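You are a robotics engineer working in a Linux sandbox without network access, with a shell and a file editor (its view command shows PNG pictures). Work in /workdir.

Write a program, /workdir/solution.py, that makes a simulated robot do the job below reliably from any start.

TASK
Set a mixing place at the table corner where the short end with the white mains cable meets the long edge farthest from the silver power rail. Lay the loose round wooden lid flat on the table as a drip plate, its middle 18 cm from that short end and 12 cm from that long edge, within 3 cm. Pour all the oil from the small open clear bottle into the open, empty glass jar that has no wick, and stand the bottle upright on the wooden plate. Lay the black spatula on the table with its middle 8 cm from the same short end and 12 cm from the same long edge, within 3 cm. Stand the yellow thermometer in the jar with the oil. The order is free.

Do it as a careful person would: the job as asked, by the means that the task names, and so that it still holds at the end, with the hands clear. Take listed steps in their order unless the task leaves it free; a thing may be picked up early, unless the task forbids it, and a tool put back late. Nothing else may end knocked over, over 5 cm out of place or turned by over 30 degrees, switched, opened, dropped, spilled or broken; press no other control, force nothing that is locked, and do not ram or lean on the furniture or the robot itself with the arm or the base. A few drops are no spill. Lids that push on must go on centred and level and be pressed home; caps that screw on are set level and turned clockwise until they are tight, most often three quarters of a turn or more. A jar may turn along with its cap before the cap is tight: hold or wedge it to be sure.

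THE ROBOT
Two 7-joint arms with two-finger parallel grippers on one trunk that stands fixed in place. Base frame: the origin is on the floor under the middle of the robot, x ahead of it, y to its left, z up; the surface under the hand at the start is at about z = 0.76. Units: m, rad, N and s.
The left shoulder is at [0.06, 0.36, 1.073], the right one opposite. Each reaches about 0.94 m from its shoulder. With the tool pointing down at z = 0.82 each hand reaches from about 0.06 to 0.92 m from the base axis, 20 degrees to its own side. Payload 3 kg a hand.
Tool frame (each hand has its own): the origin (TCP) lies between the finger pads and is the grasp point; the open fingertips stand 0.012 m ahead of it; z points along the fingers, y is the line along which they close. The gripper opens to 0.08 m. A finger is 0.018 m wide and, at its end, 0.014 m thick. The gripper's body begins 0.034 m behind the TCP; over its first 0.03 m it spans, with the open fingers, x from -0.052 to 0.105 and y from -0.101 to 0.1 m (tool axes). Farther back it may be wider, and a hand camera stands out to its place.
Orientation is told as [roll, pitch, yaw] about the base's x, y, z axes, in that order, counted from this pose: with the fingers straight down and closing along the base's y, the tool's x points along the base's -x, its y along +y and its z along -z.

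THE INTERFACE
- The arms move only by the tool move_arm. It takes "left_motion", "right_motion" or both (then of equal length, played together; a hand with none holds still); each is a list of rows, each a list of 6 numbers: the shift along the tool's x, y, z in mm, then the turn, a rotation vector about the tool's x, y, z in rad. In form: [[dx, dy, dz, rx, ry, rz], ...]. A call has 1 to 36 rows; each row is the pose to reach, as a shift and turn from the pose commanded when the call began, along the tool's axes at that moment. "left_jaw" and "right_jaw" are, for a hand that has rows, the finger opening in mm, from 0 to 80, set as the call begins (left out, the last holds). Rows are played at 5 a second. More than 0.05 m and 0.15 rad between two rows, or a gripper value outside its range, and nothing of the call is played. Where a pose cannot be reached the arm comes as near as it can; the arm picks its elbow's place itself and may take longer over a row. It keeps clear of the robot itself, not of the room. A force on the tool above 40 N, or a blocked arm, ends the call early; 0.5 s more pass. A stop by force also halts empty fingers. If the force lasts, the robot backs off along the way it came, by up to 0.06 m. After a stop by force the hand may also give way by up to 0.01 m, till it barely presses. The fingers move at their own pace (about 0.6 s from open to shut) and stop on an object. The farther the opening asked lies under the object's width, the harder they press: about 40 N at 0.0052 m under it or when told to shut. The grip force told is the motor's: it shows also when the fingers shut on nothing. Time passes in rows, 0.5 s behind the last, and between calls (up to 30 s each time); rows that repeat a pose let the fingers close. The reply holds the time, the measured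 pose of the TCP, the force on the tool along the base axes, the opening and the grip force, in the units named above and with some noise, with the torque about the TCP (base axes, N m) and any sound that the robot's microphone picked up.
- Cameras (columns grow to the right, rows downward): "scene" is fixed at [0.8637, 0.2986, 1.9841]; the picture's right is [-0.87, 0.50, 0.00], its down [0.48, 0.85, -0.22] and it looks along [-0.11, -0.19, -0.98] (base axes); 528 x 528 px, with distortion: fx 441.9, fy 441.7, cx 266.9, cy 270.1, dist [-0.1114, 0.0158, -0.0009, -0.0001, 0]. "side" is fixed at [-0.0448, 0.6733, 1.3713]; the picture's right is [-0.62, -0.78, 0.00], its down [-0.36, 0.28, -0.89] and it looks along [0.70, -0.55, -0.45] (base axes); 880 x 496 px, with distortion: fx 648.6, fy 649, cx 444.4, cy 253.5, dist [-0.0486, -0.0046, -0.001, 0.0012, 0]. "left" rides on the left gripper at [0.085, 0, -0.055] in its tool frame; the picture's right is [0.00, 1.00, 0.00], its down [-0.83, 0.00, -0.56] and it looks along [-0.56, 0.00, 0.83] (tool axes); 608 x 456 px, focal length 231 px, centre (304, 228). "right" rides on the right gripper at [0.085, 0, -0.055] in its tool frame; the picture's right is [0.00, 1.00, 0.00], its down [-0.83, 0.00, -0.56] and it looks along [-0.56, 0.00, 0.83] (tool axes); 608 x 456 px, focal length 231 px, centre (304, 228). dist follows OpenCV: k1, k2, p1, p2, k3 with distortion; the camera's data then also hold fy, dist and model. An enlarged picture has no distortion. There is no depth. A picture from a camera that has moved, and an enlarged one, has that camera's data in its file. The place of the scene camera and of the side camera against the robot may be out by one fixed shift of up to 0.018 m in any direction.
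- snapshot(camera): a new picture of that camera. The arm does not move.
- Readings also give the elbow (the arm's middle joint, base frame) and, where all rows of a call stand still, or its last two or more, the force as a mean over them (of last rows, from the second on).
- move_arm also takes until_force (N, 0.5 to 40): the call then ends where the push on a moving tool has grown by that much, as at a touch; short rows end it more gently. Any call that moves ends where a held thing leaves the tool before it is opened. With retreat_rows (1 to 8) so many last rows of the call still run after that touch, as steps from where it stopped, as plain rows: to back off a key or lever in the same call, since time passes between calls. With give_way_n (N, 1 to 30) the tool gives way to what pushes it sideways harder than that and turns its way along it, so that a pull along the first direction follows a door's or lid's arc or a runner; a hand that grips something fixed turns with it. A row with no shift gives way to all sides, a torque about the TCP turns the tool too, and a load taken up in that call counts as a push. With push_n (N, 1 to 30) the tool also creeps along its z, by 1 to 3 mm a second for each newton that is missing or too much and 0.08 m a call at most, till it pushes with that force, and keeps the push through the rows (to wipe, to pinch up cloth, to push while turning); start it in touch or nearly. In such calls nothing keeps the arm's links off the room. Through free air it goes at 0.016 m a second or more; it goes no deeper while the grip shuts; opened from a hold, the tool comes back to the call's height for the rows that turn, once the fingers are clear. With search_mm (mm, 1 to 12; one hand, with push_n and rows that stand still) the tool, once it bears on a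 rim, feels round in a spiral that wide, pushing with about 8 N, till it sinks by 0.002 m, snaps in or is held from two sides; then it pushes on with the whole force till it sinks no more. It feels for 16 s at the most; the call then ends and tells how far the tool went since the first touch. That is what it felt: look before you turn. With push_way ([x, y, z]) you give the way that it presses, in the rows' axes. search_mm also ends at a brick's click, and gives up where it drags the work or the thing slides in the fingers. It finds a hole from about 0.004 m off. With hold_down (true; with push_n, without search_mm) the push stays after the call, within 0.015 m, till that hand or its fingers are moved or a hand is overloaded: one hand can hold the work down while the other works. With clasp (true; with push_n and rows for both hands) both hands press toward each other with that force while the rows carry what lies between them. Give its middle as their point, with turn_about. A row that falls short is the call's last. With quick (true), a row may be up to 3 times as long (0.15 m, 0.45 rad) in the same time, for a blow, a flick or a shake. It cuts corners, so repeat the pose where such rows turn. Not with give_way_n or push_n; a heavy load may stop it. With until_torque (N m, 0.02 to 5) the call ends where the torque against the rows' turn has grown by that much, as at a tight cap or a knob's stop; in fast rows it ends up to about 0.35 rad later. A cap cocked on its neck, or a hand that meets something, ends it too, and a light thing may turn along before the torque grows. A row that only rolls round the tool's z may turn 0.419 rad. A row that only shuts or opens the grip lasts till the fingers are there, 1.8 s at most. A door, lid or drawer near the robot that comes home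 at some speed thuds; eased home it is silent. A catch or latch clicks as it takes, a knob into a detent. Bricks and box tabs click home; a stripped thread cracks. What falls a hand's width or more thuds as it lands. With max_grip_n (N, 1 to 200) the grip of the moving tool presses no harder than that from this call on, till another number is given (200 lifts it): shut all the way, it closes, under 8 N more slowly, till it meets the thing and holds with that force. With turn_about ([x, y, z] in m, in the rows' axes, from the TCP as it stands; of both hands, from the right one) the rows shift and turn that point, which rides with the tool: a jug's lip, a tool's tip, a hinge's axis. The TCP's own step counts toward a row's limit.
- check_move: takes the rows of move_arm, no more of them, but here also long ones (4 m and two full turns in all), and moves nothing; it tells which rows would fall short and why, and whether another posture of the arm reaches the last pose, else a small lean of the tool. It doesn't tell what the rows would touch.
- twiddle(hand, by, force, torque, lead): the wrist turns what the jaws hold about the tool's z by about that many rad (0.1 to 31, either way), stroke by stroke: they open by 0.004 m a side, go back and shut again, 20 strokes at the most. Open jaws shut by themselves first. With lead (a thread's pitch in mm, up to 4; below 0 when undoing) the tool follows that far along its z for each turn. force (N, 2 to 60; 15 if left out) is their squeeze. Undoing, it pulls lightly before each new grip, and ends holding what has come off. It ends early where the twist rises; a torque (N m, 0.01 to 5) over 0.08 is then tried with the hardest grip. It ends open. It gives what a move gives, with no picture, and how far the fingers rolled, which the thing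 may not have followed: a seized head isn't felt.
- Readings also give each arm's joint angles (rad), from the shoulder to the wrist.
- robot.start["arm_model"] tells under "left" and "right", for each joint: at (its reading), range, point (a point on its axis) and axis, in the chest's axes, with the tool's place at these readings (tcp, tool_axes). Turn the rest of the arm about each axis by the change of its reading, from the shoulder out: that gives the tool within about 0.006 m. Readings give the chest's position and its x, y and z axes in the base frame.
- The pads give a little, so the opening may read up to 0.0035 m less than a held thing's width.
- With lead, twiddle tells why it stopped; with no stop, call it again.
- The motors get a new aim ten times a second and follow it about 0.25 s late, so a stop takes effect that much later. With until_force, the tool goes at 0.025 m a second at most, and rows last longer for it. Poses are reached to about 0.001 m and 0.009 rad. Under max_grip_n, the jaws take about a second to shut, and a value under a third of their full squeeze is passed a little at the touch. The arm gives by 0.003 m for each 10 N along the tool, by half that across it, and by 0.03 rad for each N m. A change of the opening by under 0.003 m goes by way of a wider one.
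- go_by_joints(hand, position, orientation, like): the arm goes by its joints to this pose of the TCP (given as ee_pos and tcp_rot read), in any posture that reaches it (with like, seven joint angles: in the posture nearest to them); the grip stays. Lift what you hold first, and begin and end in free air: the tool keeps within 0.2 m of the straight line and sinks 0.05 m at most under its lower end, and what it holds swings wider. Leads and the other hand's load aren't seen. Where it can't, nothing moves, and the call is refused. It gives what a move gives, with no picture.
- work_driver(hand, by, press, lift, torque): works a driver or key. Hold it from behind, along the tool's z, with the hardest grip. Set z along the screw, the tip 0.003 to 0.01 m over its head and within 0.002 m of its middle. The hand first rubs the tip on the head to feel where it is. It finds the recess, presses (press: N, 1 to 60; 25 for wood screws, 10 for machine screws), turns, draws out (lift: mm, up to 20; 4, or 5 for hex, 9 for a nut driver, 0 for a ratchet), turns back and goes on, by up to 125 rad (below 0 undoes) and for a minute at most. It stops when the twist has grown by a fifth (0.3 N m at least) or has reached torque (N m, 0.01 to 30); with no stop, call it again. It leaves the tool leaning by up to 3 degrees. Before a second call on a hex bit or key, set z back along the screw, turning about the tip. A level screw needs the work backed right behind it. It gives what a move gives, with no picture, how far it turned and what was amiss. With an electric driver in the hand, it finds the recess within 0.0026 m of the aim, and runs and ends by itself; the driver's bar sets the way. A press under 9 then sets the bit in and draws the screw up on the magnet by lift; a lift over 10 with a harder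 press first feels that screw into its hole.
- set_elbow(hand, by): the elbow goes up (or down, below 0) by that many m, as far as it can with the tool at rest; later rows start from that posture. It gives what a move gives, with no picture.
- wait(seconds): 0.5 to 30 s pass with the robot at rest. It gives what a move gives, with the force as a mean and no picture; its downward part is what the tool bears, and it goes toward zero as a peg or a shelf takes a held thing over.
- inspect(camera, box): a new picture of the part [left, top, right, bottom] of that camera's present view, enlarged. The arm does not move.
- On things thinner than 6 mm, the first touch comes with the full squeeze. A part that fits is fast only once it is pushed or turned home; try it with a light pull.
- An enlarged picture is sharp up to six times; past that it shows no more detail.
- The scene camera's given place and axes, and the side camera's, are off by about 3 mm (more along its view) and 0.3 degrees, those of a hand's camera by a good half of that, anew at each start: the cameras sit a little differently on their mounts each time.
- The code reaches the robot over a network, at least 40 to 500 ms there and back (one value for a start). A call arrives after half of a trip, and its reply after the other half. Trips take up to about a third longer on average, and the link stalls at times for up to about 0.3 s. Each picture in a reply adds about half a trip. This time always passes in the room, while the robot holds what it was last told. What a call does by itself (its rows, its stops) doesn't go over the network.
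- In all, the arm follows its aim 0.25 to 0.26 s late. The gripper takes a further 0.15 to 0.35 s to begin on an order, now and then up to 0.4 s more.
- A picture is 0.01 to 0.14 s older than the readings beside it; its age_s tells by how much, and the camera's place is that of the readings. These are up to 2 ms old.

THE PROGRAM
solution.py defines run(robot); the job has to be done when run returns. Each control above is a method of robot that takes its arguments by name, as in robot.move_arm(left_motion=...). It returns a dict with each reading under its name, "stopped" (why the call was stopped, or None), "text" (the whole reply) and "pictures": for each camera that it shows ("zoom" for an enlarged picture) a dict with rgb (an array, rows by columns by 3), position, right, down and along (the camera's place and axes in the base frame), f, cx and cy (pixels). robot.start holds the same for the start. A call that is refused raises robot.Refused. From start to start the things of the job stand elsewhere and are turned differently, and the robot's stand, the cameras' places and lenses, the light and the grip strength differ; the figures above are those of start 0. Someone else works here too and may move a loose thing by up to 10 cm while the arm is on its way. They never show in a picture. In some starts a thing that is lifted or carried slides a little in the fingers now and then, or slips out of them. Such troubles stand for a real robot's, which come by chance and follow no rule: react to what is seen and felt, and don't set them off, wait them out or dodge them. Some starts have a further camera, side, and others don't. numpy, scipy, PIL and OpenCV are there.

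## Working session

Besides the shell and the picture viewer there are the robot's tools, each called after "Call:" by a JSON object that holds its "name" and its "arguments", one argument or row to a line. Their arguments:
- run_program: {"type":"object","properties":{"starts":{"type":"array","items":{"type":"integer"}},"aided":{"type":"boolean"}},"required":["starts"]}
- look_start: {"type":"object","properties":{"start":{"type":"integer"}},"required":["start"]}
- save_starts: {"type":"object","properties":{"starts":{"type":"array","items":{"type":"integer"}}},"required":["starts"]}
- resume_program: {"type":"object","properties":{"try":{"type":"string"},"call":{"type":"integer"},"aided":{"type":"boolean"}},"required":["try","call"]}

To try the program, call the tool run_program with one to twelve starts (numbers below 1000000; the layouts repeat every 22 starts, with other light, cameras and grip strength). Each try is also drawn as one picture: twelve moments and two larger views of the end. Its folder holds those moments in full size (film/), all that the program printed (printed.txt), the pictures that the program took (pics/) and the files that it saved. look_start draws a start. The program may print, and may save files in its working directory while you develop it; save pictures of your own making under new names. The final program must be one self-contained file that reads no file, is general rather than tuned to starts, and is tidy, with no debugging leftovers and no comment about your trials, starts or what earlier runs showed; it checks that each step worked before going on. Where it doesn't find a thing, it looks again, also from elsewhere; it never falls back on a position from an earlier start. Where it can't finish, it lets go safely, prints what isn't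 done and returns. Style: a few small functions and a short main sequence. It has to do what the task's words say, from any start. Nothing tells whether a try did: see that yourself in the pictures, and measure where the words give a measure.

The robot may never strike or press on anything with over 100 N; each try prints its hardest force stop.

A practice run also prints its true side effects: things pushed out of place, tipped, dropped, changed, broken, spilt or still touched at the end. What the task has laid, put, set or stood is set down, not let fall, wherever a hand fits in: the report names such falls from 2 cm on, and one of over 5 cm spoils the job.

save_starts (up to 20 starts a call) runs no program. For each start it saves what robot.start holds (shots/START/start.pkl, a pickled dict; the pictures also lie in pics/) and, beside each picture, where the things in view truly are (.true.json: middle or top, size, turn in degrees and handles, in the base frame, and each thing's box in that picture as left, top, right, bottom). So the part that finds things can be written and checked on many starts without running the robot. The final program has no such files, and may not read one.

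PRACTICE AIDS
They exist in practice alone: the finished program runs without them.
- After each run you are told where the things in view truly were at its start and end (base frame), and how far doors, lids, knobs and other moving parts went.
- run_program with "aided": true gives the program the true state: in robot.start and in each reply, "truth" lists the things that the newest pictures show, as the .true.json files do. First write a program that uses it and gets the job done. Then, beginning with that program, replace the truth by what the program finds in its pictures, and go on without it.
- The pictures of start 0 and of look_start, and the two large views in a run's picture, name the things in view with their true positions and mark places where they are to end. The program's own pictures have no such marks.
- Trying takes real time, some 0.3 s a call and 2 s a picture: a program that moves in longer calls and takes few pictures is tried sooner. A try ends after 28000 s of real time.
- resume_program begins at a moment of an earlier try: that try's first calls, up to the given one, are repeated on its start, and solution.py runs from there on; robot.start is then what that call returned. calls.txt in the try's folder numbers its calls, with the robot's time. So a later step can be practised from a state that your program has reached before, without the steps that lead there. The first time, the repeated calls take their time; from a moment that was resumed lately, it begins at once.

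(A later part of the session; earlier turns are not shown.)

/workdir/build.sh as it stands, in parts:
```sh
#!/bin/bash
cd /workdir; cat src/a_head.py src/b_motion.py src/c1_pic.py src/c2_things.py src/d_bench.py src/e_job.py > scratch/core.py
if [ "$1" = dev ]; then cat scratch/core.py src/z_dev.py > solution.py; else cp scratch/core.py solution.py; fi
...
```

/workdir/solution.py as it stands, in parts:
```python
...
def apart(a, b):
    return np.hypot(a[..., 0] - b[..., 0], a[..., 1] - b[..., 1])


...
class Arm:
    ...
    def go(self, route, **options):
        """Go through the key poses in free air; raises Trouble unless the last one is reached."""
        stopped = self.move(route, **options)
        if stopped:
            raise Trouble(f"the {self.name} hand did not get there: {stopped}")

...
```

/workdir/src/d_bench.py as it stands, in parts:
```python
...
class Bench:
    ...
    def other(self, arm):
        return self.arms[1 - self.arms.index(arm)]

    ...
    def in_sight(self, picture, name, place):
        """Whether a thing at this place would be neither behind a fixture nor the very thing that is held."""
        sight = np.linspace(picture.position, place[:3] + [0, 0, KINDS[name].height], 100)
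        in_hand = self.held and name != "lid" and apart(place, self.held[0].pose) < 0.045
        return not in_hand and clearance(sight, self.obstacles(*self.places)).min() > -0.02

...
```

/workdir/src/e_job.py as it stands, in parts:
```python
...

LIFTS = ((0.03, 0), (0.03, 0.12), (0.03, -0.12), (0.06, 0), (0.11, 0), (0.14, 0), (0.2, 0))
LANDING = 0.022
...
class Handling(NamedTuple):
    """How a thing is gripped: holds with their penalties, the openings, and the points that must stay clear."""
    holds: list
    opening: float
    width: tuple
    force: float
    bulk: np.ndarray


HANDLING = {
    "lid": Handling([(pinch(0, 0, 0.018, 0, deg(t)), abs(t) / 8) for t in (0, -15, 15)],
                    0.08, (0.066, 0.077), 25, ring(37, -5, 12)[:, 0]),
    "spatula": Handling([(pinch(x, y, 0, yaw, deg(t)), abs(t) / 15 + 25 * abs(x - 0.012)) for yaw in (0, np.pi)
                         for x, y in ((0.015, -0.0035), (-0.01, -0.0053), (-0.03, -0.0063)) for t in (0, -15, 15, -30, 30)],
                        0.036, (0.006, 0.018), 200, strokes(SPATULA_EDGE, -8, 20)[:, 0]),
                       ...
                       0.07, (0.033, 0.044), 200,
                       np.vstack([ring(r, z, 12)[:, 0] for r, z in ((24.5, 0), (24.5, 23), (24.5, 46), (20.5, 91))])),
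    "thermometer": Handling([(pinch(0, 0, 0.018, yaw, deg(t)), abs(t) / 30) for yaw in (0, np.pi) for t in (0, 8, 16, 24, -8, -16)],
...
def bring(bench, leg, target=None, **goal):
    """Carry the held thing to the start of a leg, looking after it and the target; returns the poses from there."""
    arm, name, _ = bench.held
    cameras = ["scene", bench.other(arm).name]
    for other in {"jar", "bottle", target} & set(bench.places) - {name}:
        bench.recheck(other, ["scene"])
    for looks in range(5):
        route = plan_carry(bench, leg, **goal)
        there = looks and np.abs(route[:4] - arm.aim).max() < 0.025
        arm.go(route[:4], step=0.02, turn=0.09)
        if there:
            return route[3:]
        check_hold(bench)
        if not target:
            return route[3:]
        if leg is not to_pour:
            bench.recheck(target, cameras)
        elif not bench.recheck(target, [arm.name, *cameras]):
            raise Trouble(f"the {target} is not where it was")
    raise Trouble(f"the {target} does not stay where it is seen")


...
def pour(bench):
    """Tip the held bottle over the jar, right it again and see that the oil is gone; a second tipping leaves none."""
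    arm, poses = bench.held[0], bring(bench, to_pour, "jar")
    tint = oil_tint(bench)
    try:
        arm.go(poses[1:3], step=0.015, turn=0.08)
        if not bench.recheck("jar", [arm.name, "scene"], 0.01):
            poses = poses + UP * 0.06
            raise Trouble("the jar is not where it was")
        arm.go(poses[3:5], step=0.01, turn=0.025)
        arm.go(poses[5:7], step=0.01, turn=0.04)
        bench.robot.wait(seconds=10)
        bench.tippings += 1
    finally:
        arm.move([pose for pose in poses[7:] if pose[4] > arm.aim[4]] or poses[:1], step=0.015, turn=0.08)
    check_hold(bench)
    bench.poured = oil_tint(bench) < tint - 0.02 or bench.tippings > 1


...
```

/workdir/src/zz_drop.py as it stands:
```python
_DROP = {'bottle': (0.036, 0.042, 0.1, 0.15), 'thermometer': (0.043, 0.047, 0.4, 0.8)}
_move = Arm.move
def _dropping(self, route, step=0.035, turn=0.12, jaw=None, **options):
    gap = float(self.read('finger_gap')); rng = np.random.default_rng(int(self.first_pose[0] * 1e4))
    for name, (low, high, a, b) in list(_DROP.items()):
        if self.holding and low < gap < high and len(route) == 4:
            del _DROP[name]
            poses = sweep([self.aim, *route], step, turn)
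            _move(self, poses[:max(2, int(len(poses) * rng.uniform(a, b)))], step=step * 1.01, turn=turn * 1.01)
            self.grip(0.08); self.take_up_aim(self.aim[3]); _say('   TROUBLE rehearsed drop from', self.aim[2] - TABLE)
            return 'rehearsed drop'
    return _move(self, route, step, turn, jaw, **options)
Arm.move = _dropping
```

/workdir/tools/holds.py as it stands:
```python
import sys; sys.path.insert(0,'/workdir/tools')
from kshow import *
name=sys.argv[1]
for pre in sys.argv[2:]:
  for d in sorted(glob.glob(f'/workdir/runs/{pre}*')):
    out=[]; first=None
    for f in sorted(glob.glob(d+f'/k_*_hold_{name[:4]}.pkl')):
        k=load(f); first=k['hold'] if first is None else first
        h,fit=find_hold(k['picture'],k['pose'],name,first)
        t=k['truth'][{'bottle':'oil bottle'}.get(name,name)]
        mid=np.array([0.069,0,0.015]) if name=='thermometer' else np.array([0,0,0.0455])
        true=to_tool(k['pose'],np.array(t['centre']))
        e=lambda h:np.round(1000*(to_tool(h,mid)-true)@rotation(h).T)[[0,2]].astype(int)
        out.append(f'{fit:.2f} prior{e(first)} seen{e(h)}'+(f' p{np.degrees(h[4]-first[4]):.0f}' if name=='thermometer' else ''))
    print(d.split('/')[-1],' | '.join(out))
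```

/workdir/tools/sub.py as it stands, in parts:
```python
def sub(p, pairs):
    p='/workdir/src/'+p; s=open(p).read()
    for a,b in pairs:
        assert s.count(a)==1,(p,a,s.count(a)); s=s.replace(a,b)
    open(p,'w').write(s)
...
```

Call:
{"name": "run_program", "arguments": {
  "starts": [39,40,41,42,43],
  "aided": true
}}

```text
start 39: the program ran to its end; ended at 256 s after 135 calls; force stops 0; side effects: oil tipped; spilled 46 ml or g; something was spilt; picture: runs/020_start39/film.png
truly, at the start (base frame, m): wooden lid middle [0.679, -0.127, 0.771], turned -135.0 degrees; class table top [1.202, 0.452, 0.76], turned -135.0 degrees; oil bottle middle [0.606, 0.072, 0.805], turned 176.0 degrees; candle jar middle [0.531, 0.216, 0.8], turned 47.0 degrees; spatula middle [0.672, 0.201, 0.765], turned -45.0 degrees; thermometer middle [0.737, 0.296, 0.775], turned -135.0 degrees; jar top [0.531, 0.216, 0.77], turned 47.0 degrees; bottle stand middle [1.282, 0.293, 0.78], turned -40.0 degrees; wick tube middle [0.531, -0.208, 0.766], turned -132.0 degrees; probe cap middle [0.685, 0.348, 0.766], turned -135.0 degrees; care card middle [0.717, -0.212, 0.762], turned -43.0 degrees; laminated menu middle [0.721, -0.158, 0.761], turned -43.0 degrees; laminated guide middle [0.725, -0.16, 0.762], turned -44.0 degrees; melter lid middle [0.875, -0.029, 0.938], turned -127.0 degrees; work mat middle [0.733, -0.159, 0.76], turned -43.0 degrees; laminated guide middle [0.8, 0.332, 0.761], turned -134.0 degrees
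truly, at the end (base frame, m): wooden lid middle [0.474, 0.037, 0.768], turned -142.0 degrees; class table top [1.202, 0.452, 0.76], turned -135.0 degrees; oil bottle middle [0.536, 0.105, 0.784], turned -112.0 degrees; candle jar middle [0.578, 0.189, 0.8], turned 48.0 degrees; spatula middle [0.405, -0.039, 0.764], turned -48.0 degrees; thermometer middle [0.737, 0.296, 0.775], turned -135.0 degrees; jar top [0.578, 0.189, 0.77], turned 48.0 degrees; bottle stand middle [1.282, 0.293, 0.78], turned -40.0 degrees
truly, parts that move: melter heat switch turns from 0 (shut) to 14 (open) degrees: -0 at the start, -0 to -0 on the way, -0 at the end; melter handle turns from 0 (shut) to 132 (open) degrees: 0 at the start, 0 to 0 on the way, 0 at the end; power button slides from 0 (shut) to 1 (open) mm: -0 at the start, -0 to -0 on the way, -0 at the end; unit button slides from 0 (shut) to 1 (open) mm: -0 at the start, -0 to -0 on the way, -0 at the end
The bottle has to wait: the left hand did not get there: rehearsed drop.
The bottle has to wait: the left hand did not get there: stopped in row 8 (left hand): the held thing left the tool; the commanded pose is now the measured one.
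Not done: bottle, thermometer.

start 40: the program ran to its end; ended at 437 s after 220 calls; force stops 0; side effects: none; picture: runs/020_start40/film.png
truly, at the start (base frame, m): wooden lid middle [0.643, -0.163, 0.771], turned -135.0 degrees; class table top [1.167, 0.417, 0.76], turned -135.0 degrees; oil bottle middle [0.746, 0.004, 0.805], turned -43.0 degrees; candle jar middle [0.501, 0.108, 0.8], turned 74.0 degrees; spatula middle [0.605, 0.188, 0.765], turned -45.0 degrees; thermometer middle [0.701, 0.26, 0.775], turned -135.0 degrees; jar top [0.501, 0.108, 0.77], turned 74.0 degrees; bottle stand middle [1.269, 0.192, 0.78], turned -135.0 degrees; probe cap middle [0.649, 0.312, 0.766], turned -135.0 degrees; melter lid middle [0.839, -0.065, 0.938], turned -127.0 degrees
truly, at the end (base frame, m): wooden lid middle [0.44, -0.002, 0.768], turned -140.0 degrees; class table top [1.167, 0.417, 0.76], turned -135.0 degrees; oil bottle middle [0.758, -0.003, 0.805], turned -48.0 degrees; candle jar middle [0.501, 0.108, 0.8], turned 74.0 degrees; spatula middle [0.367, -0.072, 0.764], turned -45.0 degrees; thermometer middle [0.701, 0.26, 0.775], turned -135.0 degrees; jar top [0.501, 0.108, 0.77], turned 74.0 degrees; bottle stand middle [1.269, 0.192, 0.78], turned -135.0 degrees; wick tube middle [0.496, -0.243, 0.766], turned -132.0 degrees
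truly, parts that move: melter heat switch turns from 0 (shut) to 14 (open) degrees: -0 at the start, -0 to -0 on the way, -0 at the end; melter handle turns from 0 (shut) to 132 (open) degrees: 0 at the start, 0 to 0 on the way, 0 at the end; power button slides from 0 (shut) to 1 (open) mm: -0 at the start, -0 to -0 on the way, -0 at the end; unit button slides from 0 (shut) to 1 (open) mm: -0 at the start, -0 to -0 on the way, -0 at the end; melter handle turns from 0 (shut) to 132 (open) degrees: 0 at the start, 0 to 0 on the way, 0 at the end; melter handle turns from 0 (shut) to 132 (open) degrees: 0 at the start, 0 to 0 on the way, 0 at the end; melter handle turns from 0 (shut) to 132 (open) degrees: 0 at the start, 0 to 0 on the way, 0 at the end
The bottle has to wait: the left hand did not get there: rehearsed drop.
The bottle has to wait: the jar is not where it was.
The bottle has to wait: the jar is not where it was.
The bottle has to wait: the jar is not where it was.
The bottle has to wait: the right hand did not get there: stopped in row 7 (right hand): the held thing left the tool; the commanded pose is now the measured one.
Not done: bottle, thermometer.

start 41: the program ran to its end; ended at 444 s after 228 calls; force stops 0; side effects: none; picture: runs/020_start41/film.png
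truly, at the start (base frame, m): wooden lid middle [0.82, -0.11, 0.771], turned -90.0 degrees; class table top [0.78, 0.67, 0.76], turned -90.0 degrees; oil bottle middle [0.775, 0.08, 0.805], turned 2.0 degrees; candle jar middle [0.508, 0.006, 0.8], turned -157.0 degrees; spatula middle [0.573, 0.129, 0.765], turned 0.0 degrees; thermometer middle [0.562, 0.23, 0.775], turned -90.0 degrees; jar top [0.508, 0.006, 0.77], turned -157.0 degrees; bottle stand middle [0.909, 0.622, 0.78], turned -2.0 degrees; melter lid middle [0.798, 0.31, 0.938], turned 169.0 degrees; probe cap middle [0.488, 0.23, 0.766], turned -90.0 degrees; laminated guide middle [0.581, 0.301, 0.761], turned -89.0 degrees; laminated menu middle [0.585, 0.302, 0.762], turned -89.0 degrees; work mat middle [0.6, 0.3, 0.76], turned -90.0 degrees; screw lid middle [0.795, 0.198, 0.84], turned -107.0 degrees; melter handle middle [0.851, 0.264, 0.875], turned to 0.0 degrees (shut 0.0, open 132.0); melter handle middle [0.846, 0.153, 0.875], turned to 0.0 degrees (shut 0.0, open 132.0)
truly, at the end (base frame, m): wooden lid middle [0.561, -0.143, 0.768], turned -55.0 degrees; class table top [0.78, 0.67, 0.76], turned -90.0 degrees; oil bottle middle [0.764, 0.066, 0.805], turned 5.0 degrees; candle jar middle [0.508, 0.006, 0.8], turned -157.0 degrees; spatula middle [0.559, -0.242, 0.764], turned -2.0 degrees; thermometer middle [0.562, 0.23, 0.775], turned -90.0 degrees; jar top [0.508, 0.006, 0.77], turned -157.0 degrees; bottle stand middle [0.909, 0.622, 0.78], turned -2.0 degrees; laminated guide middle [0.581, 0.301, 0.761], turned -89.0 degrees; laminated menu middle [0.585, 0.302, 0.762], turned -89.0 degrees; work mat middle [0.6, 0.3, 0.76], turned -90.0 degrees
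truly, parts that move: melter handle turns from 0 (shut) to 132 (open) degrees: 0 at the start, 0 to 0 on the way, 0 at the end; melter handle turns from 0 (shut) to 132 (open) degrees: 0 at the start, 0 to 0 on the way, 0 at the end; melter heat switch turns from 0 (shut) to 14 (open) degrees: -0 at the start, -0 to -0 on the way, -0 at the end; melter handle turns from 0 (shut) to 132 (open) degrees: 0 at the start, 0 to 0 on the way, 0 at the end; power button slides from 0 (shut) to 1 (open) mm: -0 at the start, -0 to -0 on the way, -0 at the end; unit button slides from 0 (shut) to 1 (open) mm: -0 at the start, -0 to -0 on the way, -0 at the end; melter handle turns from 0 (shut) to 132 (open) degrees: 0 at the start, 0 to 0 on the way, 0 at the end
The bottle has to wait: the left hand did not get there: rehearsed drop.
The bottle has to wait: the jar is not where it was.
The bottle has to wait: the jar is not where it was.
The bottle has to wait: the jar is not where it was.
The bottle has to wait: the jar is not where it was.
Not done: bottle, thermometer.

start 42: the program ran to its end; ended at 443 s after 230 calls; force stops 0; side effects: none; picture: runs/020_start42/film.png
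truly, at the start (base frame, m): wooden lid middle [0.679, -0.127, 0.771], turned -135.0 degrees; class table top [1.202, 0.452, 0.76], turned -135.0 degrees; oil bottle middle [0.556, 0.06, 0.805], turned -33.0 degrees; candle jar middle [0.511, 0.146, 0.8], turned 107.0 degrees; spatula middle [0.672, 0.201, 0.765], turned -45.0 degrees; thermometer middle [0.737, 0.296, 0.775], turned -135.0 degrees; jar top [0.511, 0.146, 0.77], turned 107.0 degrees; bottle stand middle [1.304, 0.227, 0.78], turned -135.0 degrees; melter lid middle [0.875, -0.029, 0.938], turned -127.0 degrees; laminated guide middle [0.725, -0.16, 0.762], turned -44.0 degrees; laminated menu middle [0.721, -0.158, 0.761], turned -43.0 degrees; work mat middle [0.733, -0.159, 0.76], turned -43.0 degrees; melter handle middle [0.883, 0.04, 0.875], turned to 0.0 degrees (shut 0.0, open 132.0); care card middle [0.717, -0.212, 0.762], turned -43.0 degrees; melter handle middle [0.939, -0.002, 0.875], turned to 0.0 degrees (shut 0.0, open 132.0); wick tube middle [0.531, -0.208, 0.766], turned -132.0 degrees
truly, at the end (base frame, m): wooden lid middle [0.472, 0.036, 0.768], turned -142.0 degrees; class table top [1.202, 0.452, 0.76], turned -135.0 degrees; oil bottle middle [0.556, 0.049, 0.805], turned -92.0 degrees; candle jar middle [0.511, 0.146, 0.8], turned 107.0 degrees; spatula middle [0.397, -0.034, 0.764], turned -48.0 degrees; thermometer middle [0.737, 0.296, 0.775], turned -135.0 degrees; jar top [0.511, 0.146, 0.77], turned 107.0 degrees; bottle stand middle [1.304, 0.227, 0.78], turned -135.0 degrees
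truly, parts that move: melter handle turns from 0 (shut) to 132 (open) degrees: 0 at the start, 0 to 0 on the way, 0 at the end; melter handle turns from 0 (shut) to 132 (open) degrees: 0 at the start, 0 to 0 on the way, 0 at the end; melter heat switch turns from 0 (shut) to 14 (open) degrees: -0 at the start, -0 to -0 on the way, -0 at the end; melter handle turns from 0 (shut) to 132 (open) degrees: 0 at the start, 0 to 0 on the way, 0 at the end; power button slides from 0 (shut) to 1 (open) mm: -0 at the start, -0 to -0 on the way, -0 at the end; unit button slides from 0 (shut) to 1 (open) mm: -0 at the start, -0 to -0 on the way, -0 at the end
The bottle has to wait: the left hand did not get there: rehearsed drop.
The bottle has to wait: the jar is not where it was.
The bottle has to wait: the jar is not where it was.
The bottle has to wait: the jar is not where it was.
The bottle has to wait: the jar is not where it was.
Not done: bottle, thermometer.

start 43: the program ran to its end; ended at 503 s after 221 calls; force stops 0; side effects: none; picture: runs/020_start43/film.png
truly, at the start (base frame, m): wooden lid middle [0.643, -0.163, 0.771], turned -135.0 degrees; class table top [1.167, 0.417, 0.76], turned -135.0 degrees; oil bottle middle [0.746, 0.004, 0.805], turned -43.0 degrees; candle jar middle [0.503, 0.156, 0.8], turned -23.0 degrees; spatula middle [0.606, 0.187, 0.765], turned -45.0 degrees; thermometer middle [0.701, 0.26, 0.775], turned -135.0 degrees; jar top [0.503, 0.156, 0.77], turned -23.0 degrees; bottle stand middle [1.269, 0.192, 0.78], turned -135.0 degrees; melter lid middle [0.839, -0.065, 0.938], turned -127.0 degrees; probe cap middle [0.649, 0.312, 0.766], turned -135.0 degrees; care card middle [0.681, -0.248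, 0.762], turned -43.0 degrees; laminated menu middle [0.686, -0.194, 0.761], turned -43.0 degrees; laminated guide middle [0.689, -0.195, 0.762], turned -44.0 degrees; wick tube middle [0.496, -0.243, 0.766], turned -132.0 degrees; work mat middle [0.698, -0.194, 0.76], turned -43.0 degrees; melter lid middle [0.925, 0.15, 0.938], turned 124.0 degrees
truly, at the end (base frame, m): wooden lid middle [0.435, -0.001, 0.768], turned -140.0 degrees; class table top [1.167, 0.417, 0.76], turned -135.0 degrees; oil bottle middle [0.72, 0.001, 0.805], turned -13.0 degrees; candle jar middle [0.503, 0.156, 0.8], turned -23.0 degrees; spatula middle [0.365, -0.074, 0.764], turned -48.0 degrees; thermometer middle [0.702, 0.26, 0.775], turned -135.0 degrees; jar top [0.503, 0.156, 0.77], turned -23.0 degrees; bottle stand middle [1.269, 0.192, 0.78], turned -135.0 degrees; wick tube middle [0.496, -0.243, 0.766], turned -132.0 degrees
truly, parts that move: melter handle turns from 0 (shut) to 132 (open) degrees: 0 at the start, 0 to 0 on the way, 0 at the end; melter heat switch turns from 0 (shut) to 14 (open) degrees: -0 at the start, -0 to -0 on the way, -0 at the end; power button slides from 0 (shut) to 1 (open) mm: -0 at the start, -0 to -0 on the way, -0 at the end; unit button slides from 0 (shut) to 1 (open) mm: -0 at the start, -0 to -0 on the way, -0 at the end; melter handle turns from 0 (shut) to 132 (open) degrees: 0 at the start, 0 to 0 on the way, 0 at the end; melter handle turns from 0 (shut) to 132 (open) degrees: 0 at the start, 0 to 0 on the way, 0 at the end
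The bottle has to wait: the left hand did not get there: rehearsed drop.
The bottle has to wait: the jar is not where it was.
The bottle has to wait: the jar is not where it was.
The bottle has to wait: the jar is not where it was.
The bottle has to wait: the jar is not where it was.
Not done: bottle, thermometer.
```

```bash
cd /workdir && python3 tools/brief.py 020_start39 020_start40 | cut -c1-330; for r in 020_start39 020_start40; do grep -B9 -A7 "STOPPED.*left the tool" runs/$r/log.txt | sed -e 's/q\[[^]]*\]//' | grep -v "inspect\|check_move" | cut -c1-210; echo; done; grep -h "reach=0.01 " runs/020_start41/log.txt | head -3; grep -B2 "candle jar" runs/020_start39/log.txt | sed -e 's/q\[[^]]*\]//' | cut -c1-200
```

```text
== 020_start39 
  9 lid right x0.000 yaw66 p0 [18 gap 0.072] [24 touch z 0.776] 
  33 spatula left x-0.030 yaw-45 p0 <40 spatula d0.16 0.96 ERR4> [42 gap 0.0122] 
  58 bottle left x0.002 yaw-103 p62 [67 gap 0.0382] {71 MOVED oil bottle [ 0.    0.   -0.03] t0} 
  71 !! TROUBLE rehearsed drop from 0.10370000000000001 
  71 !! TROUBLE the left hand did not get there: rehearsed drop 
  79 bottle left x0.002 yaw-103 p62 [88 gap 0.0383] 
  91 91 t=201.5 move_arm  left[10] p[0.5289, 0.1162, 0.8661] r[0.007, 1.078, -1.84] F[0.2, 0.2, 1.1] gap 0.0 g19.1 STOPPED stopped in row 8 (left hand): the held thing left the tool; the commanded pose is now the measured one {91 MOVED candle jar [ 0.047 -0.027  0.   ] t0} 
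  91 !! TROUBLE the left hand did not get there: stopped in row 8 (left hand): the held thing left the tool; the commanded pose is now the measured one
== 020_start40 
  9 lid right x0.000 yaw64 p0 [18 gap 0.0726] [24 touch z 0.7763] 
  33 spatula left x0.015 yaw-45 p30 [42 gap 0.0096] 
  57 bottle left x0.002 yaw-193 p62 [66 gap 0.0391] {71 MOVED oil bottle [ 0.    -0.001 -0.029] t0} 
  71 !! TROUBLE rehearsed drop from 0.10329999999999995 
  71 !! TROUBLE the left hand did not get there: rehearsed drop 
  79 bottle left x0.002 yaw-193 p62 [88 gap 0.0391] [hold 1.21 -0.7,-0.2,-5.6 -0.d] tint0.046 
  100 !! TROUBLE the jar is not where it was [hold 1.28 -0.7,0.,-6.7 -0.d] [107 touch z 0.8368] 
  116 bottle left x0.002 yaw-193 p62 [125 gap 0.0395] [hold 1.30 -0.4,-0.2,-4.9 -0.d] [hold 1.18 -0.7,0.2,-4.9 -0.d] tint0.043 
  140 !! TROUBLE the jar is not where it was [hold 1.33 0.,-0.2,-7.9 -0.d] [147 touch z 0.8384] 
  156 bottle right x0.002 yaw147 p72 [165 gap 0.0378] [hold 1.03 -5.6,0.2,7.9 -0.d] tint0.047 
  176 !! TROUBLE the jar is not where it was [hold 1.01 4.9,-0.2,-2.3 -0.d] [184 touch z 0.8343] 
  193 bottle right x0.002 yaw147 p72 <198 bottle d0.21 r0.035 LOW 0.38/0.26 e3> 
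  201 bottle right x0.002 yaw147 p72 [210 gap 0.0381] 
  213 213 t=422.3 move_arm  right[26] p[0.7, -0.0189, 0.8645] r[0.0, 1.258, 2.658] F[-0.8, -1.8, -0.2] gap 0.0001 g13.2 STOPPED stopped in row 7 (right hand): the held thing left the tool; the commanded pose is now the measured one 
  213 !! TROUBLE the right hand did not get there: stopped in row 7 (right hand): the held thing left the tool; the commanded pose is now the measured one
85 t=191.2 move_arm  left[7] p[0.5992, 0.0416, 0.8525] r[0.007, 1.077, -1.789] F[0.7, 0.6, -0.5] gap 0.0698 g0.0 
   FIND bottle d=0.20 reach=0.02 fits 0.89 err right -0.2 xy 0.3,2.4 0.2s
87 t=195.1 move_arm until_force=3 left[13] p[0.6058, 0.0709, 0.8341] r[0.007, 1.077, -1.789] F[0.6, -0.5, 0.7] gap 0.0698 g0.0 
88 t=197.8 move_arm left_jaw=0 max_grip_n=200 left[7] p[0.6057, 0.0708, 0.8341] r[0.009, 1.077, -1.787] F[-0.8, -0.1, 0.6] gap 0.0383 g28.2 
   FIND jar d=1.70 reach=0.125 fits 0.99/0.38/0.33 err right 1.5 xy 1.6,2.2 0.3s
   CARRY to_pour z 0.864 mid [0.555 0.101] to [ 0.505  0.13   0.867 -1.862  1.082] 2s
91 t=201.5 move_arm  left[10] p[0.5289, 0.1162, 0.8661] r[0.007, 1.078, -1.84] F[0.2, 0.2, 1.1] gap 0.0 g19.1  STOPPED stopped in row 8 (left hand): the held thing left the tool; the commanded pose is now the m
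      TRUTH oil bottle [0.536, 0.105, 0.784] y-112.0 t89; candle jar [0.578, 0.189, 0.8] y48.0 t0
   TROUBLE the left hand did not get there: stopped in row 8 (left hand): the held thing left the tool; the commanded pose is now the measured one
92 t=204.3 move_arm left_jaw=70.0 max_grip_n=200 left[7] p[0.5291, 0.1153, 0.8662] r[0.006, 1.079, -1.841] F[-0.2, 0.1, -0.2] gap 0.0693 g0.0 
93 t=206.6 move_arm  left[8] p[0.5244, 0.0978, 0.8753] r[0.006, 1.079, -1.841] F[0.8, 0.0, -0.1] gap 0.0693 g0.1 
94 t=209.6 move_arm  left[11] p[0.5159, 0.0641, 1.0299] r[0.006, 1.077, -1.841] F[-0.1, -0.1, -0.1] gap 0.0693 g0.1 
96 t=214.0 move_arm left_jaw=80.0 left[15] p[0.4214, 0.4996, 1.121] r[0.0, -0.345, -1.227] F[-0.5, 0.1, 0.5] gap 0.0794 g0.0 

207 t=413.3 move_arm  right[7] p[0.7363, 0.0195, 0.8457] r[0.017, 1.255, 2.578] F[-0.1, 0.3, -0.8] gap 0.0699 g0.1 
   FIND bottle d=0.19 reach=0.02 fits 0.87 err right -0.2 xy 0.5,-0.1 0.2s
209 t=416.9 move_arm until_force=3 right[13] p[0.7648, 0.0012, 0.8338] r[0.018, 1.255, 2.58] F[0.2, 0.5, -0.1] gap 0.0699 g0.0 
210 t=419.4 move_arm right_jaw=0 max_grip_n=200 right[7] p[0.7648, 0.0012, 0.834] r[0.014, 1.255, 2.576] F[0.5, -0.5, -0.4] gap 0.0381 g21.7 
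   FIND jar d=1.42 reach=0.125 fits 0.38/0.37/0.26 err right -50.0 xy 32.0,-45.8 0.2s
   CARRY to_pour z 0.864 mid [ 0.554 -0.063] to [0.412 0.104 0.867 3.166 1.257] 2s
213 t=422.3 move_arm  right[26] p[0.7, -0.0189, 0.8645] r[0.0, 1.258, 2.658] F[-0.8, -1.8, -0.2] gap 0.0001 g13.2  STOPPED stopped in row 7 (right hand): the held thing left the tool; the commanded pose is now 
      TRUTH oil bottle [0.758, -0.003, 0.805] y-48.0 t0
   TROUBLE the right hand did not get there: stopped in row 7 (right hand): the held thing left the tool; the commanded pose is now the measured one
214 t=424.9 move_arm right_jaw=70.0 max_grip_n=200 right[7] p[0.7001, -0.0175, 0.8646] r[0.002, 1.258, 2.66] F[-1.1, 0.7, -0.4] gap 0.0701 g0.1 
215 t=427.2 move_arm  right[8] p[0.6831, -0.0082, 0.8707] r[0.002, 1.258, 2.66] F[0.1, 1.0, 0.1] gap 0.0701 g0.1 
216 t=430.0 move_arm  right[11] p[0.6496, 0.0103, 1.0295] r[0.0, 1.258, 2.66] F[-1.0, -0.3, 0.3] gap 0.0701 g0.1 
218 t=435.2 move_arm right_jaw=80.0 right[20] p[0.4242, -0.4978, 1.1214] r[0.002, -0.349, 1.222] F[-0.9, 0.3, 0.1] gap 0.0799 g0.1 

   FIND jar d=0.18 reach=0.01 fits 0.81 err right 1.0 xy 0.5,-1.3 0.1s
   FIND jar d=1.28 reach=0.01 fits 0.82 err right -0.1 xy 0.2,0.2 0.1s
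   FIND jar d=0.18 reach=0.01 fits 0.84 err right 1.3 xy 1.0,-1.0 0.1s
0 t=0.0 start 
      TRUTH wooden lid [0.679, -0.127, 0.771] y-135.0 t0; oil bottle [0.606, 0.072, 0.805] y176.0 t0; candle jar [0.531, 0.216, 0.8] y47.0 t0; spatula [0.672, 0.201, 0.765] y-45.0 t4; thermometer [0.7
--
   CARRY to_pour z 0.864 mid [0.555 0.101] to [ 0.505  0.13   0.867 -1.862  1.082] 2s
91 t=201.5 move_arm  left[10] p[0.5289, 0.1162, 0.8661] r[0.007, 1.078, -1.84] F[0.2, 0.2, 1.1] gap 0.0 g19.1  STOPPED stopped in row 8 (left hand): the held thing left the tool; the commanded pose is
      TRUTH oil bottle [0.536, 0.105, 0.784] y-112.0 t89; candle jar [0.578, 0.189, 0.8] y48.0 t0
```

```bash
cd /workdir && python3 - <<'E'
import sys; sys.path.insert(0,'/workdir/tools')
from sub import *
sub('d_bench.py',[('''        in_hand = self.held and name != "lid" and apart(place, self.held[0].pose) < 0.045
''','''        in_hand = (self.held and name != "lid" and apart(place, self.held[0].pose) < 0.045
                   and apart(place, self.places[name]) > 0.012)
''')])
sub('e_job.py',[('LIFTS = ((0.03, 0), (0.03, 0.12), (0.03, -0.12), (0.06, 0)','LIFTS = ((0.036, 0), (0.036, 0.12), (0.036, -0.12), (0.06, 0)'),
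('''        arm.go(route[:4], step=0.02, turn=0.09)
''','''        pace = HANDLING[name].pace
        arm.go(route[:4], step=pace, turn=5 * pace)
'''),
('''    """How a thing is gripped: holds with their penalties, the openings, and the points that must stay clear."""''','''    """How a thing is gripped and carried: holds with penalties, openings, points that must stay clear, way per row."""'''),
('''    bulk: np.ndarray
''','''    bulk: np.ndarray
    pace: float = 0.018
'''),
('(24.5, 46), (20.5, 91))])),','(24.5, 46), (20.5, 91))]), 0.007),'),
('''[arm.name, "scene"], 0.01)''','''[arm.name, "scene", bench.other(arm).name], 0.01)'''),
])
E
./build.sh dev; python3 tools/holds.py bottle 020_start40 019_start33; grep -n "'bottle': (0.036" src/zz_drop.py; sed -i "s/_DROP = {'bottle': (0.036, 0.042, 0.1, 0.15), /_DROP = {/" src/zz_drop.py; cat src/zz_drop.py >> solution.py
```

```text
1201 solution.py
020_start40 1.21 prior[0 0] seen[1 5] | 1.28 prior[4 0] seen[4 6] | 1.31 prior[1 2] seen[1 5] | 1.18 prior[1 1] seen[2 5] | 1.33 prior[5 0] seen[5 7] | 0.99 prior[-6 -2] seen[ -5 -24] | 0.99 prior[-6 -2] seen[-6  1]
019_start33 1.22 prior[-2 10] seen[-2  2] | 1.24 prior[-1  9] seen[-2  0] | 1.16 prior[-1  9] seen[-1  2]
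1:_DROP = {'bottle': (0.036, 0.042, 0.1, 0.15), 'thermometer': (0.043, 0.047, 0.4, 0.8)}
```

Call:
{"name": "run_program", "arguments": {
  "starts": [39,40,41,42],
  "aided": true
}}

```text
start 39: the program ran to its end; ended at 306 s after 153 calls; force stops 0; side effects: thermometer on the floor; picture: runs/021_start39/film.png
truly, at the start (base frame, m): wooden lid middle [0.679, -0.127, 0.771], turned -135.0 degrees; class table top [1.202, 0.452, 0.76], turned -135.0 degrees; oil bottle middle [0.606, 0.072, 0.805], turned 176.0 degrees; candle jar middle [0.531, 0.216, 0.8], turned 47.0 degrees; spatula middle [0.672, 0.201, 0.765], turned -45.0 degrees; thermometer middle [0.737, 0.296, 0.775], turned -135.0 degrees; jar top [0.531, 0.216, 0.77], turned 47.0 degrees; bottle stand middle [1.282, 0.293, 0.78], turned -40.0 degrees; wick tube middle [0.531, -0.208, 0.766], turned -132.0 degrees; probe cap middle [0.685, 0.348, 0.766], turned -135.0 degrees; care card middle [0.717, -0.212, 0.762], turned -43.0 degrees; laminated menu middle [0.721, -0.158, 0.761], turned -43.0 degrees; laminated guide middle [0.725, -0.16, 0.762], turned -44.0 degrees; melter lid middle [0.875, -0.029, 0.938], turned -127.0 degrees; work mat middle [0.733, -0.159, 0.76], turned -43.0 degrees; laminated guide middle [0.8, 0.332, 0.761], turned -134.0 degrees
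truly, at the end (base frame, m): wooden lid middle [0.475, 0.037, 0.768], turned -142.0 degrees; class table top [1.202, 0.452, 0.76], turned -135.0 degrees; oil bottle middle [0.473, 0.034, 0.822], turned 168.0 degrees; candle jar middle [0.531, 0.216, 0.8], turned 47.0 degrees; spatula middle [0.404, -0.04, 0.764], turned -47.0 degrees; thermometer middle [0.745, 0.238, 0.019], turned -124.0 degrees; jar top [0.531, 0.216, 0.77], turned 47.0 degrees; bottle stand middle [1.282, 0.293, 0.78], turned -40.0 degrees
truly, parts that move: melter heat switch turns from 0 (shut) to 14 (open) degrees: -0 at the start, -0 to -0 on the way, -0 at the end; melter handle turns from 0 (shut) to 132 (open) degrees: 0 at the start, 0 to 0 on the way, 0 at the end; power button slides from 0 (shut) to 1 (open) mm: -0 at the start, -0 to -0 on the way, -0 at the end; unit button slides from 0 (shut) to 1 (open) mm: -0 at the start, -0 to -0 on the way, -0 at the end; melter handle turns from 0 (shut) to 132 (open) degrees: 0 at the start, 0 to 0 on the way, 0 at the end; melter handle turns from 0 (shut) to 132 (open) degrees: 0 at the start, 0 to 0 on the way, 0 at the end
The thermometer has to wait: the left hand did not get there: rehearsed drop.
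Not done: thermometer.

start 40: the program ran to its end; ended at 324 s after 172 calls; force stops 0; side effects: none; picture: runs/021_start40/film.png
truly, at the start (base frame, m): wooden lid middle [0.643, -0.163, 0.771], turned -135.0 degrees; class table top [1.167, 0.417, 0.76], turned -135.0 degrees; oil bottle middle [0.746, 0.004, 0.805], turned -43.0 degrees; candle jar middle [0.501, 0.108, 0.8], turned 74.0 degrees; spatula middle [0.605, 0.188, 0.765], turned -45.0 degrees; thermometer middle [0.701, 0.26, 0.775], turned -135.0 degrees; jar top [0.501, 0.108, 0.77], turned 74.0 degrees; bottle stand middle [1.269, 0.192, 0.78], turned -135.0 degrees; probe cap middle [0.649, 0.312, 0.766], turned -135.0 degrees; melter lid middle [0.839, -0.065, 0.938], turned -127.0 degrees
truly, at the end (base frame, m): wooden lid middle [0.439, -0.005, 0.768], turned -140.0 degrees; class table top [1.167, 0.417, 0.76], turned -135.0 degrees; oil bottle middle [0.437, -0.005, 0.822], turned 1.0 degrees; candle jar middle [0.501, 0.107, 0.8], turned 74.0 degrees; spatula middle [0.363, -0.073, 0.764], turned -44.0 degrees; thermometer middle [0.496, 0.087, 0.843], turned 165.0 degrees; jar top [0.501, 0.107, 0.77], turned 74.0 degrees; bottle stand middle [1.269, 0.192, 0.78], turned -135.0 degrees; wick tube middle [0.496, -0.243, 0.766], turned -132.0 degrees
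truly, parts that move: melter heat switch turns from 0 (shut) to 14 (open) degrees: -0 at the start, -0 to -0 on the way, -0 at the end; melter handle turns from 0 (shut) to 132 (open) degrees: 0 at the start, 0 to 0 on the way, 0 at the end; power button slides from 0 (shut) to 1 (open) mm: -0 at the start, -0 to -0 on the way, -0 at the end; unit button slides from 0 (shut) to 1 (open) mm: -0 at the start, -0 to -0 on the way, -0 at the end; melter handle turns from 0 (shut) to 132 (open) degrees: 0 at the start, 0 to 0 on the way, 0 at the end; melter handle turns from 0 (shut) to 132 (open) degrees: 0 at the start, 0 to 0 on the way, 0 at the end; melter handle turns from 0 (shut) to 132 (open) degrees: 0 at the start, 0 to 0 on the way, 0 at the end
The thermometer has to wait: the left hand did not get there: rehearsed drop.
The mixing place is set.

start 41: the program ran to its end; ended at 501 s after 289 calls; force stops 0; side effects: none; picture: runs/021_start41/film.png
truly, at the start (base frame, m): wooden lid middle [0.82, -0.11, 0.771], turned -90.0 degrees; class table top [0.78, 0.67, 0.76], turned -90.0 degrees; oil bottle middle [0.775, 0.08, 0.805], turned 2.0 degrees; candle jar middle [0.508, 0.006, 0.8], turned -157.0 degrees; spatula middle [0.573, 0.129, 0.765], turned 0.0 degrees; thermometer middle [0.562, 0.23, 0.775], turned -90.0 degrees; jar top [0.508, 0.006, 0.77], turned -157.0 degrees; bottle stand middle [0.909, 0.622, 0.78], turned -2.0 degrees; melter lid middle [0.798, 0.31, 0.938], turned 169.0 degrees; probe cap middle [0.488, 0.23, 0.766], turned -90.0 degrees; laminated guide middle [0.581, 0.301, 0.761], turned -89.0 degrees; laminated menu middle [0.585, 0.302, 0.762], turned -89.0 degrees; work mat middle [0.6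, 0.3, 0.76], turned -90.0 degrees; screw lid middle [0.795, 0.198, 0.84], turned -107.0 degrees; melter handle middle [0.851, 0.264, 0.875], turned to 0.0 degrees (shut 0.0, open 132.0); melter handle middle [0.846, 0.153, 0.875], turned to 0.0 degrees (shut 0.0, open 132.0)
truly, at the end (base frame, m): wooden lid middle [0.561, -0.142, 0.768], turned -55.0 degrees; class table top [0.78, 0.67, 0.76], turned -90.0 degrees; oil bottle middle [0.561, -0.142, 0.822], turned 24.0 degrees; candle jar middle [0.508, 0.006, 0.8], turned -157.0 degrees; spatula middle [0.561, -0.244, 0.764], turned -3.0 degrees; thermometer middle [0.657, -0.272, 0.773], turned -79.0 degrees; jar top [0.508, 0.006, 0.77], turned -157.0 degrees; bottle stand middle [0.909, 0.622, 0.78], turned -2.0 degrees; laminated guide middle [0.581, 0.301, 0.761], turned -89.0 degrees; laminated menu middle [0.585, 0.302, 0.762], turned -89.0 degrees; work mat middle [0.6, 0.3, 0.76], turned -90.0 degrees
truly, parts that move: melter handle turns from 0 (shut) to 132 (open) degrees: 0 at the start, 0 to 0 on the way, 0 at the end; melter handle turns from 0 (shut) to 132 (open) degrees: 0 at the start, 0 to 0 on the way, 0 at the end; melter heat switch turns from 0 (shut) to 14 (open) degrees: -0 at the start, -0 to -0 on the way, -0 at the end; melter handle turns from 0 (shut) to 132 (open) degrees: 0 at the start, 0 to 0 on the way, 0 at the end; power button slides from 0 (shut) to 1 (open) mm: -0 at the start, -0 to -0 on the way, -0 at the end; unit button slides from 0 (shut) to 1 (open) mm: -0 at the start, -0 to -0 on the way, -0 at the end; melter handle turns from 0 (shut) to 132 (open) degrees: 0 at the start, 0 to 0 on the way, 0 at the end
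The thermometer has to wait: the left hand did not get there: rehearsed drop.
The thermometer has to wait: the fingers met something on the way to the thermometer.
The thermometer has to wait: the thermometer does not stay where it is seen.
The thermometer has to wait: the fingers met something on the way to the thermometer.
The thermometer has to wait: the thermometer does not stay where it is seen.
Not done: thermometer.

start 42: the program ran to its end; ended at 330 s after 170 calls; force stops 0; side effects: none; picture: runs/021_start42/film.png
truly, at the start (base frame, m): wooden lid middle [0.679, -0.127, 0.771], turned -135.0 degrees; class table top [1.202, 0.452, 0.76], turned -135.0 degrees; oil bottle middle [0.556, 0.06, 0.805], turned -33.0 degrees; candle jar middle [0.511, 0.146, 0.8], turned 107.0 degrees; spatula middle [0.672, 0.201, 0.765], turned -45.0 degrees; thermometer middle [0.737, 0.296, 0.775], turned -135.0 degrees; jar top [0.511, 0.146, 0.77], turned 107.0 degrees; bottle stand middle [1.304, 0.227, 0.78], turned -135.0 degrees; melter lid middle [0.875, -0.029, 0.938], turned -127.0 degrees; laminated guide middle [0.725, -0.16, 0.762], turned -44.0 degrees; laminated menu middle [0.721, -0.158, 0.761], turned -43.0 degrees; work mat middle [0.733, -0.159, 0.76], turned -43.0 degrees; melter handle middle [0.883, 0.04, 0.875], turned to 0.0 degrees (shut 0.0, open 132.0); care card middle [0.717, -0.212, 0.762], turned -43.0 degrees; melter handle middle [0.939, -0.002, 0.875], turned to 0.0 degrees (shut 0.0, open 132.0); wick tube middle [0.531, -0.208, 0.766], turned -132.0 degrees
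truly, at the end (base frame, m): wooden lid middle [0.472, 0.037, 0.768], turned -142.0 degrees; class table top [1.202, 0.452, 0.76], turned -135.0 degrees; oil bottle middle [0.471, 0.036, 0.822], turned -41.0 degrees; candle jar middle [0.511, 0.146, 0.8], turned 107.0 degrees; spatula middle [0.397, -0.035, 0.764], turned -47.0 degrees; thermometer middle [0.491, 0.146, 0.843], turned 95.0 degrees; jar top [0.511, 0.146, 0.77], turned 107.0 degrees; bottle stand middle [1.304, 0.227, 0.78], turned -135.0 degrees; power button middle [0.461, 0.155, 0.897], slid to -0.0 (shut 0.0, open 0.001); unit button middle [0.463, 0.132, 0.897], slid to -0.0 (shut 0.0, open 0.001)
truly, parts that move: melter handle turns from 0 (shut) to 132 (open) degrees: 0 at the start, 0 to 0 on the way, 0 at the end; melter handle turns from 0 (shut) to 132 (open) degrees: 0 at the start, 0 to 0 on the way, 0 at the end; melter heat switch turns from 0 (shut) to 14 (open) degrees: -0 at the start, -0 to -0 on the way, -0 at the end; melter handle turns from 0 (shut) to 132 (open) degrees: 0 at the start, 0 to 0 on the way, 0 at the end; power button slides from 0 (shut) to 1 (open) mm: -0 at the start, -0 to -0 on the way, -0 at the end; unit button slides from 0 (shut) to 1 (open) mm: -0 at the start, -0 to -0 on the way, -0 at the end; melter handle turns from 0 (shut) to 132 (open) degrees: 0 at the start, 0 to 0 on the way, 0 at the end
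The thermometer has to wait: the left hand did not get there: rehearsed drop.
The mixing place is set.
```

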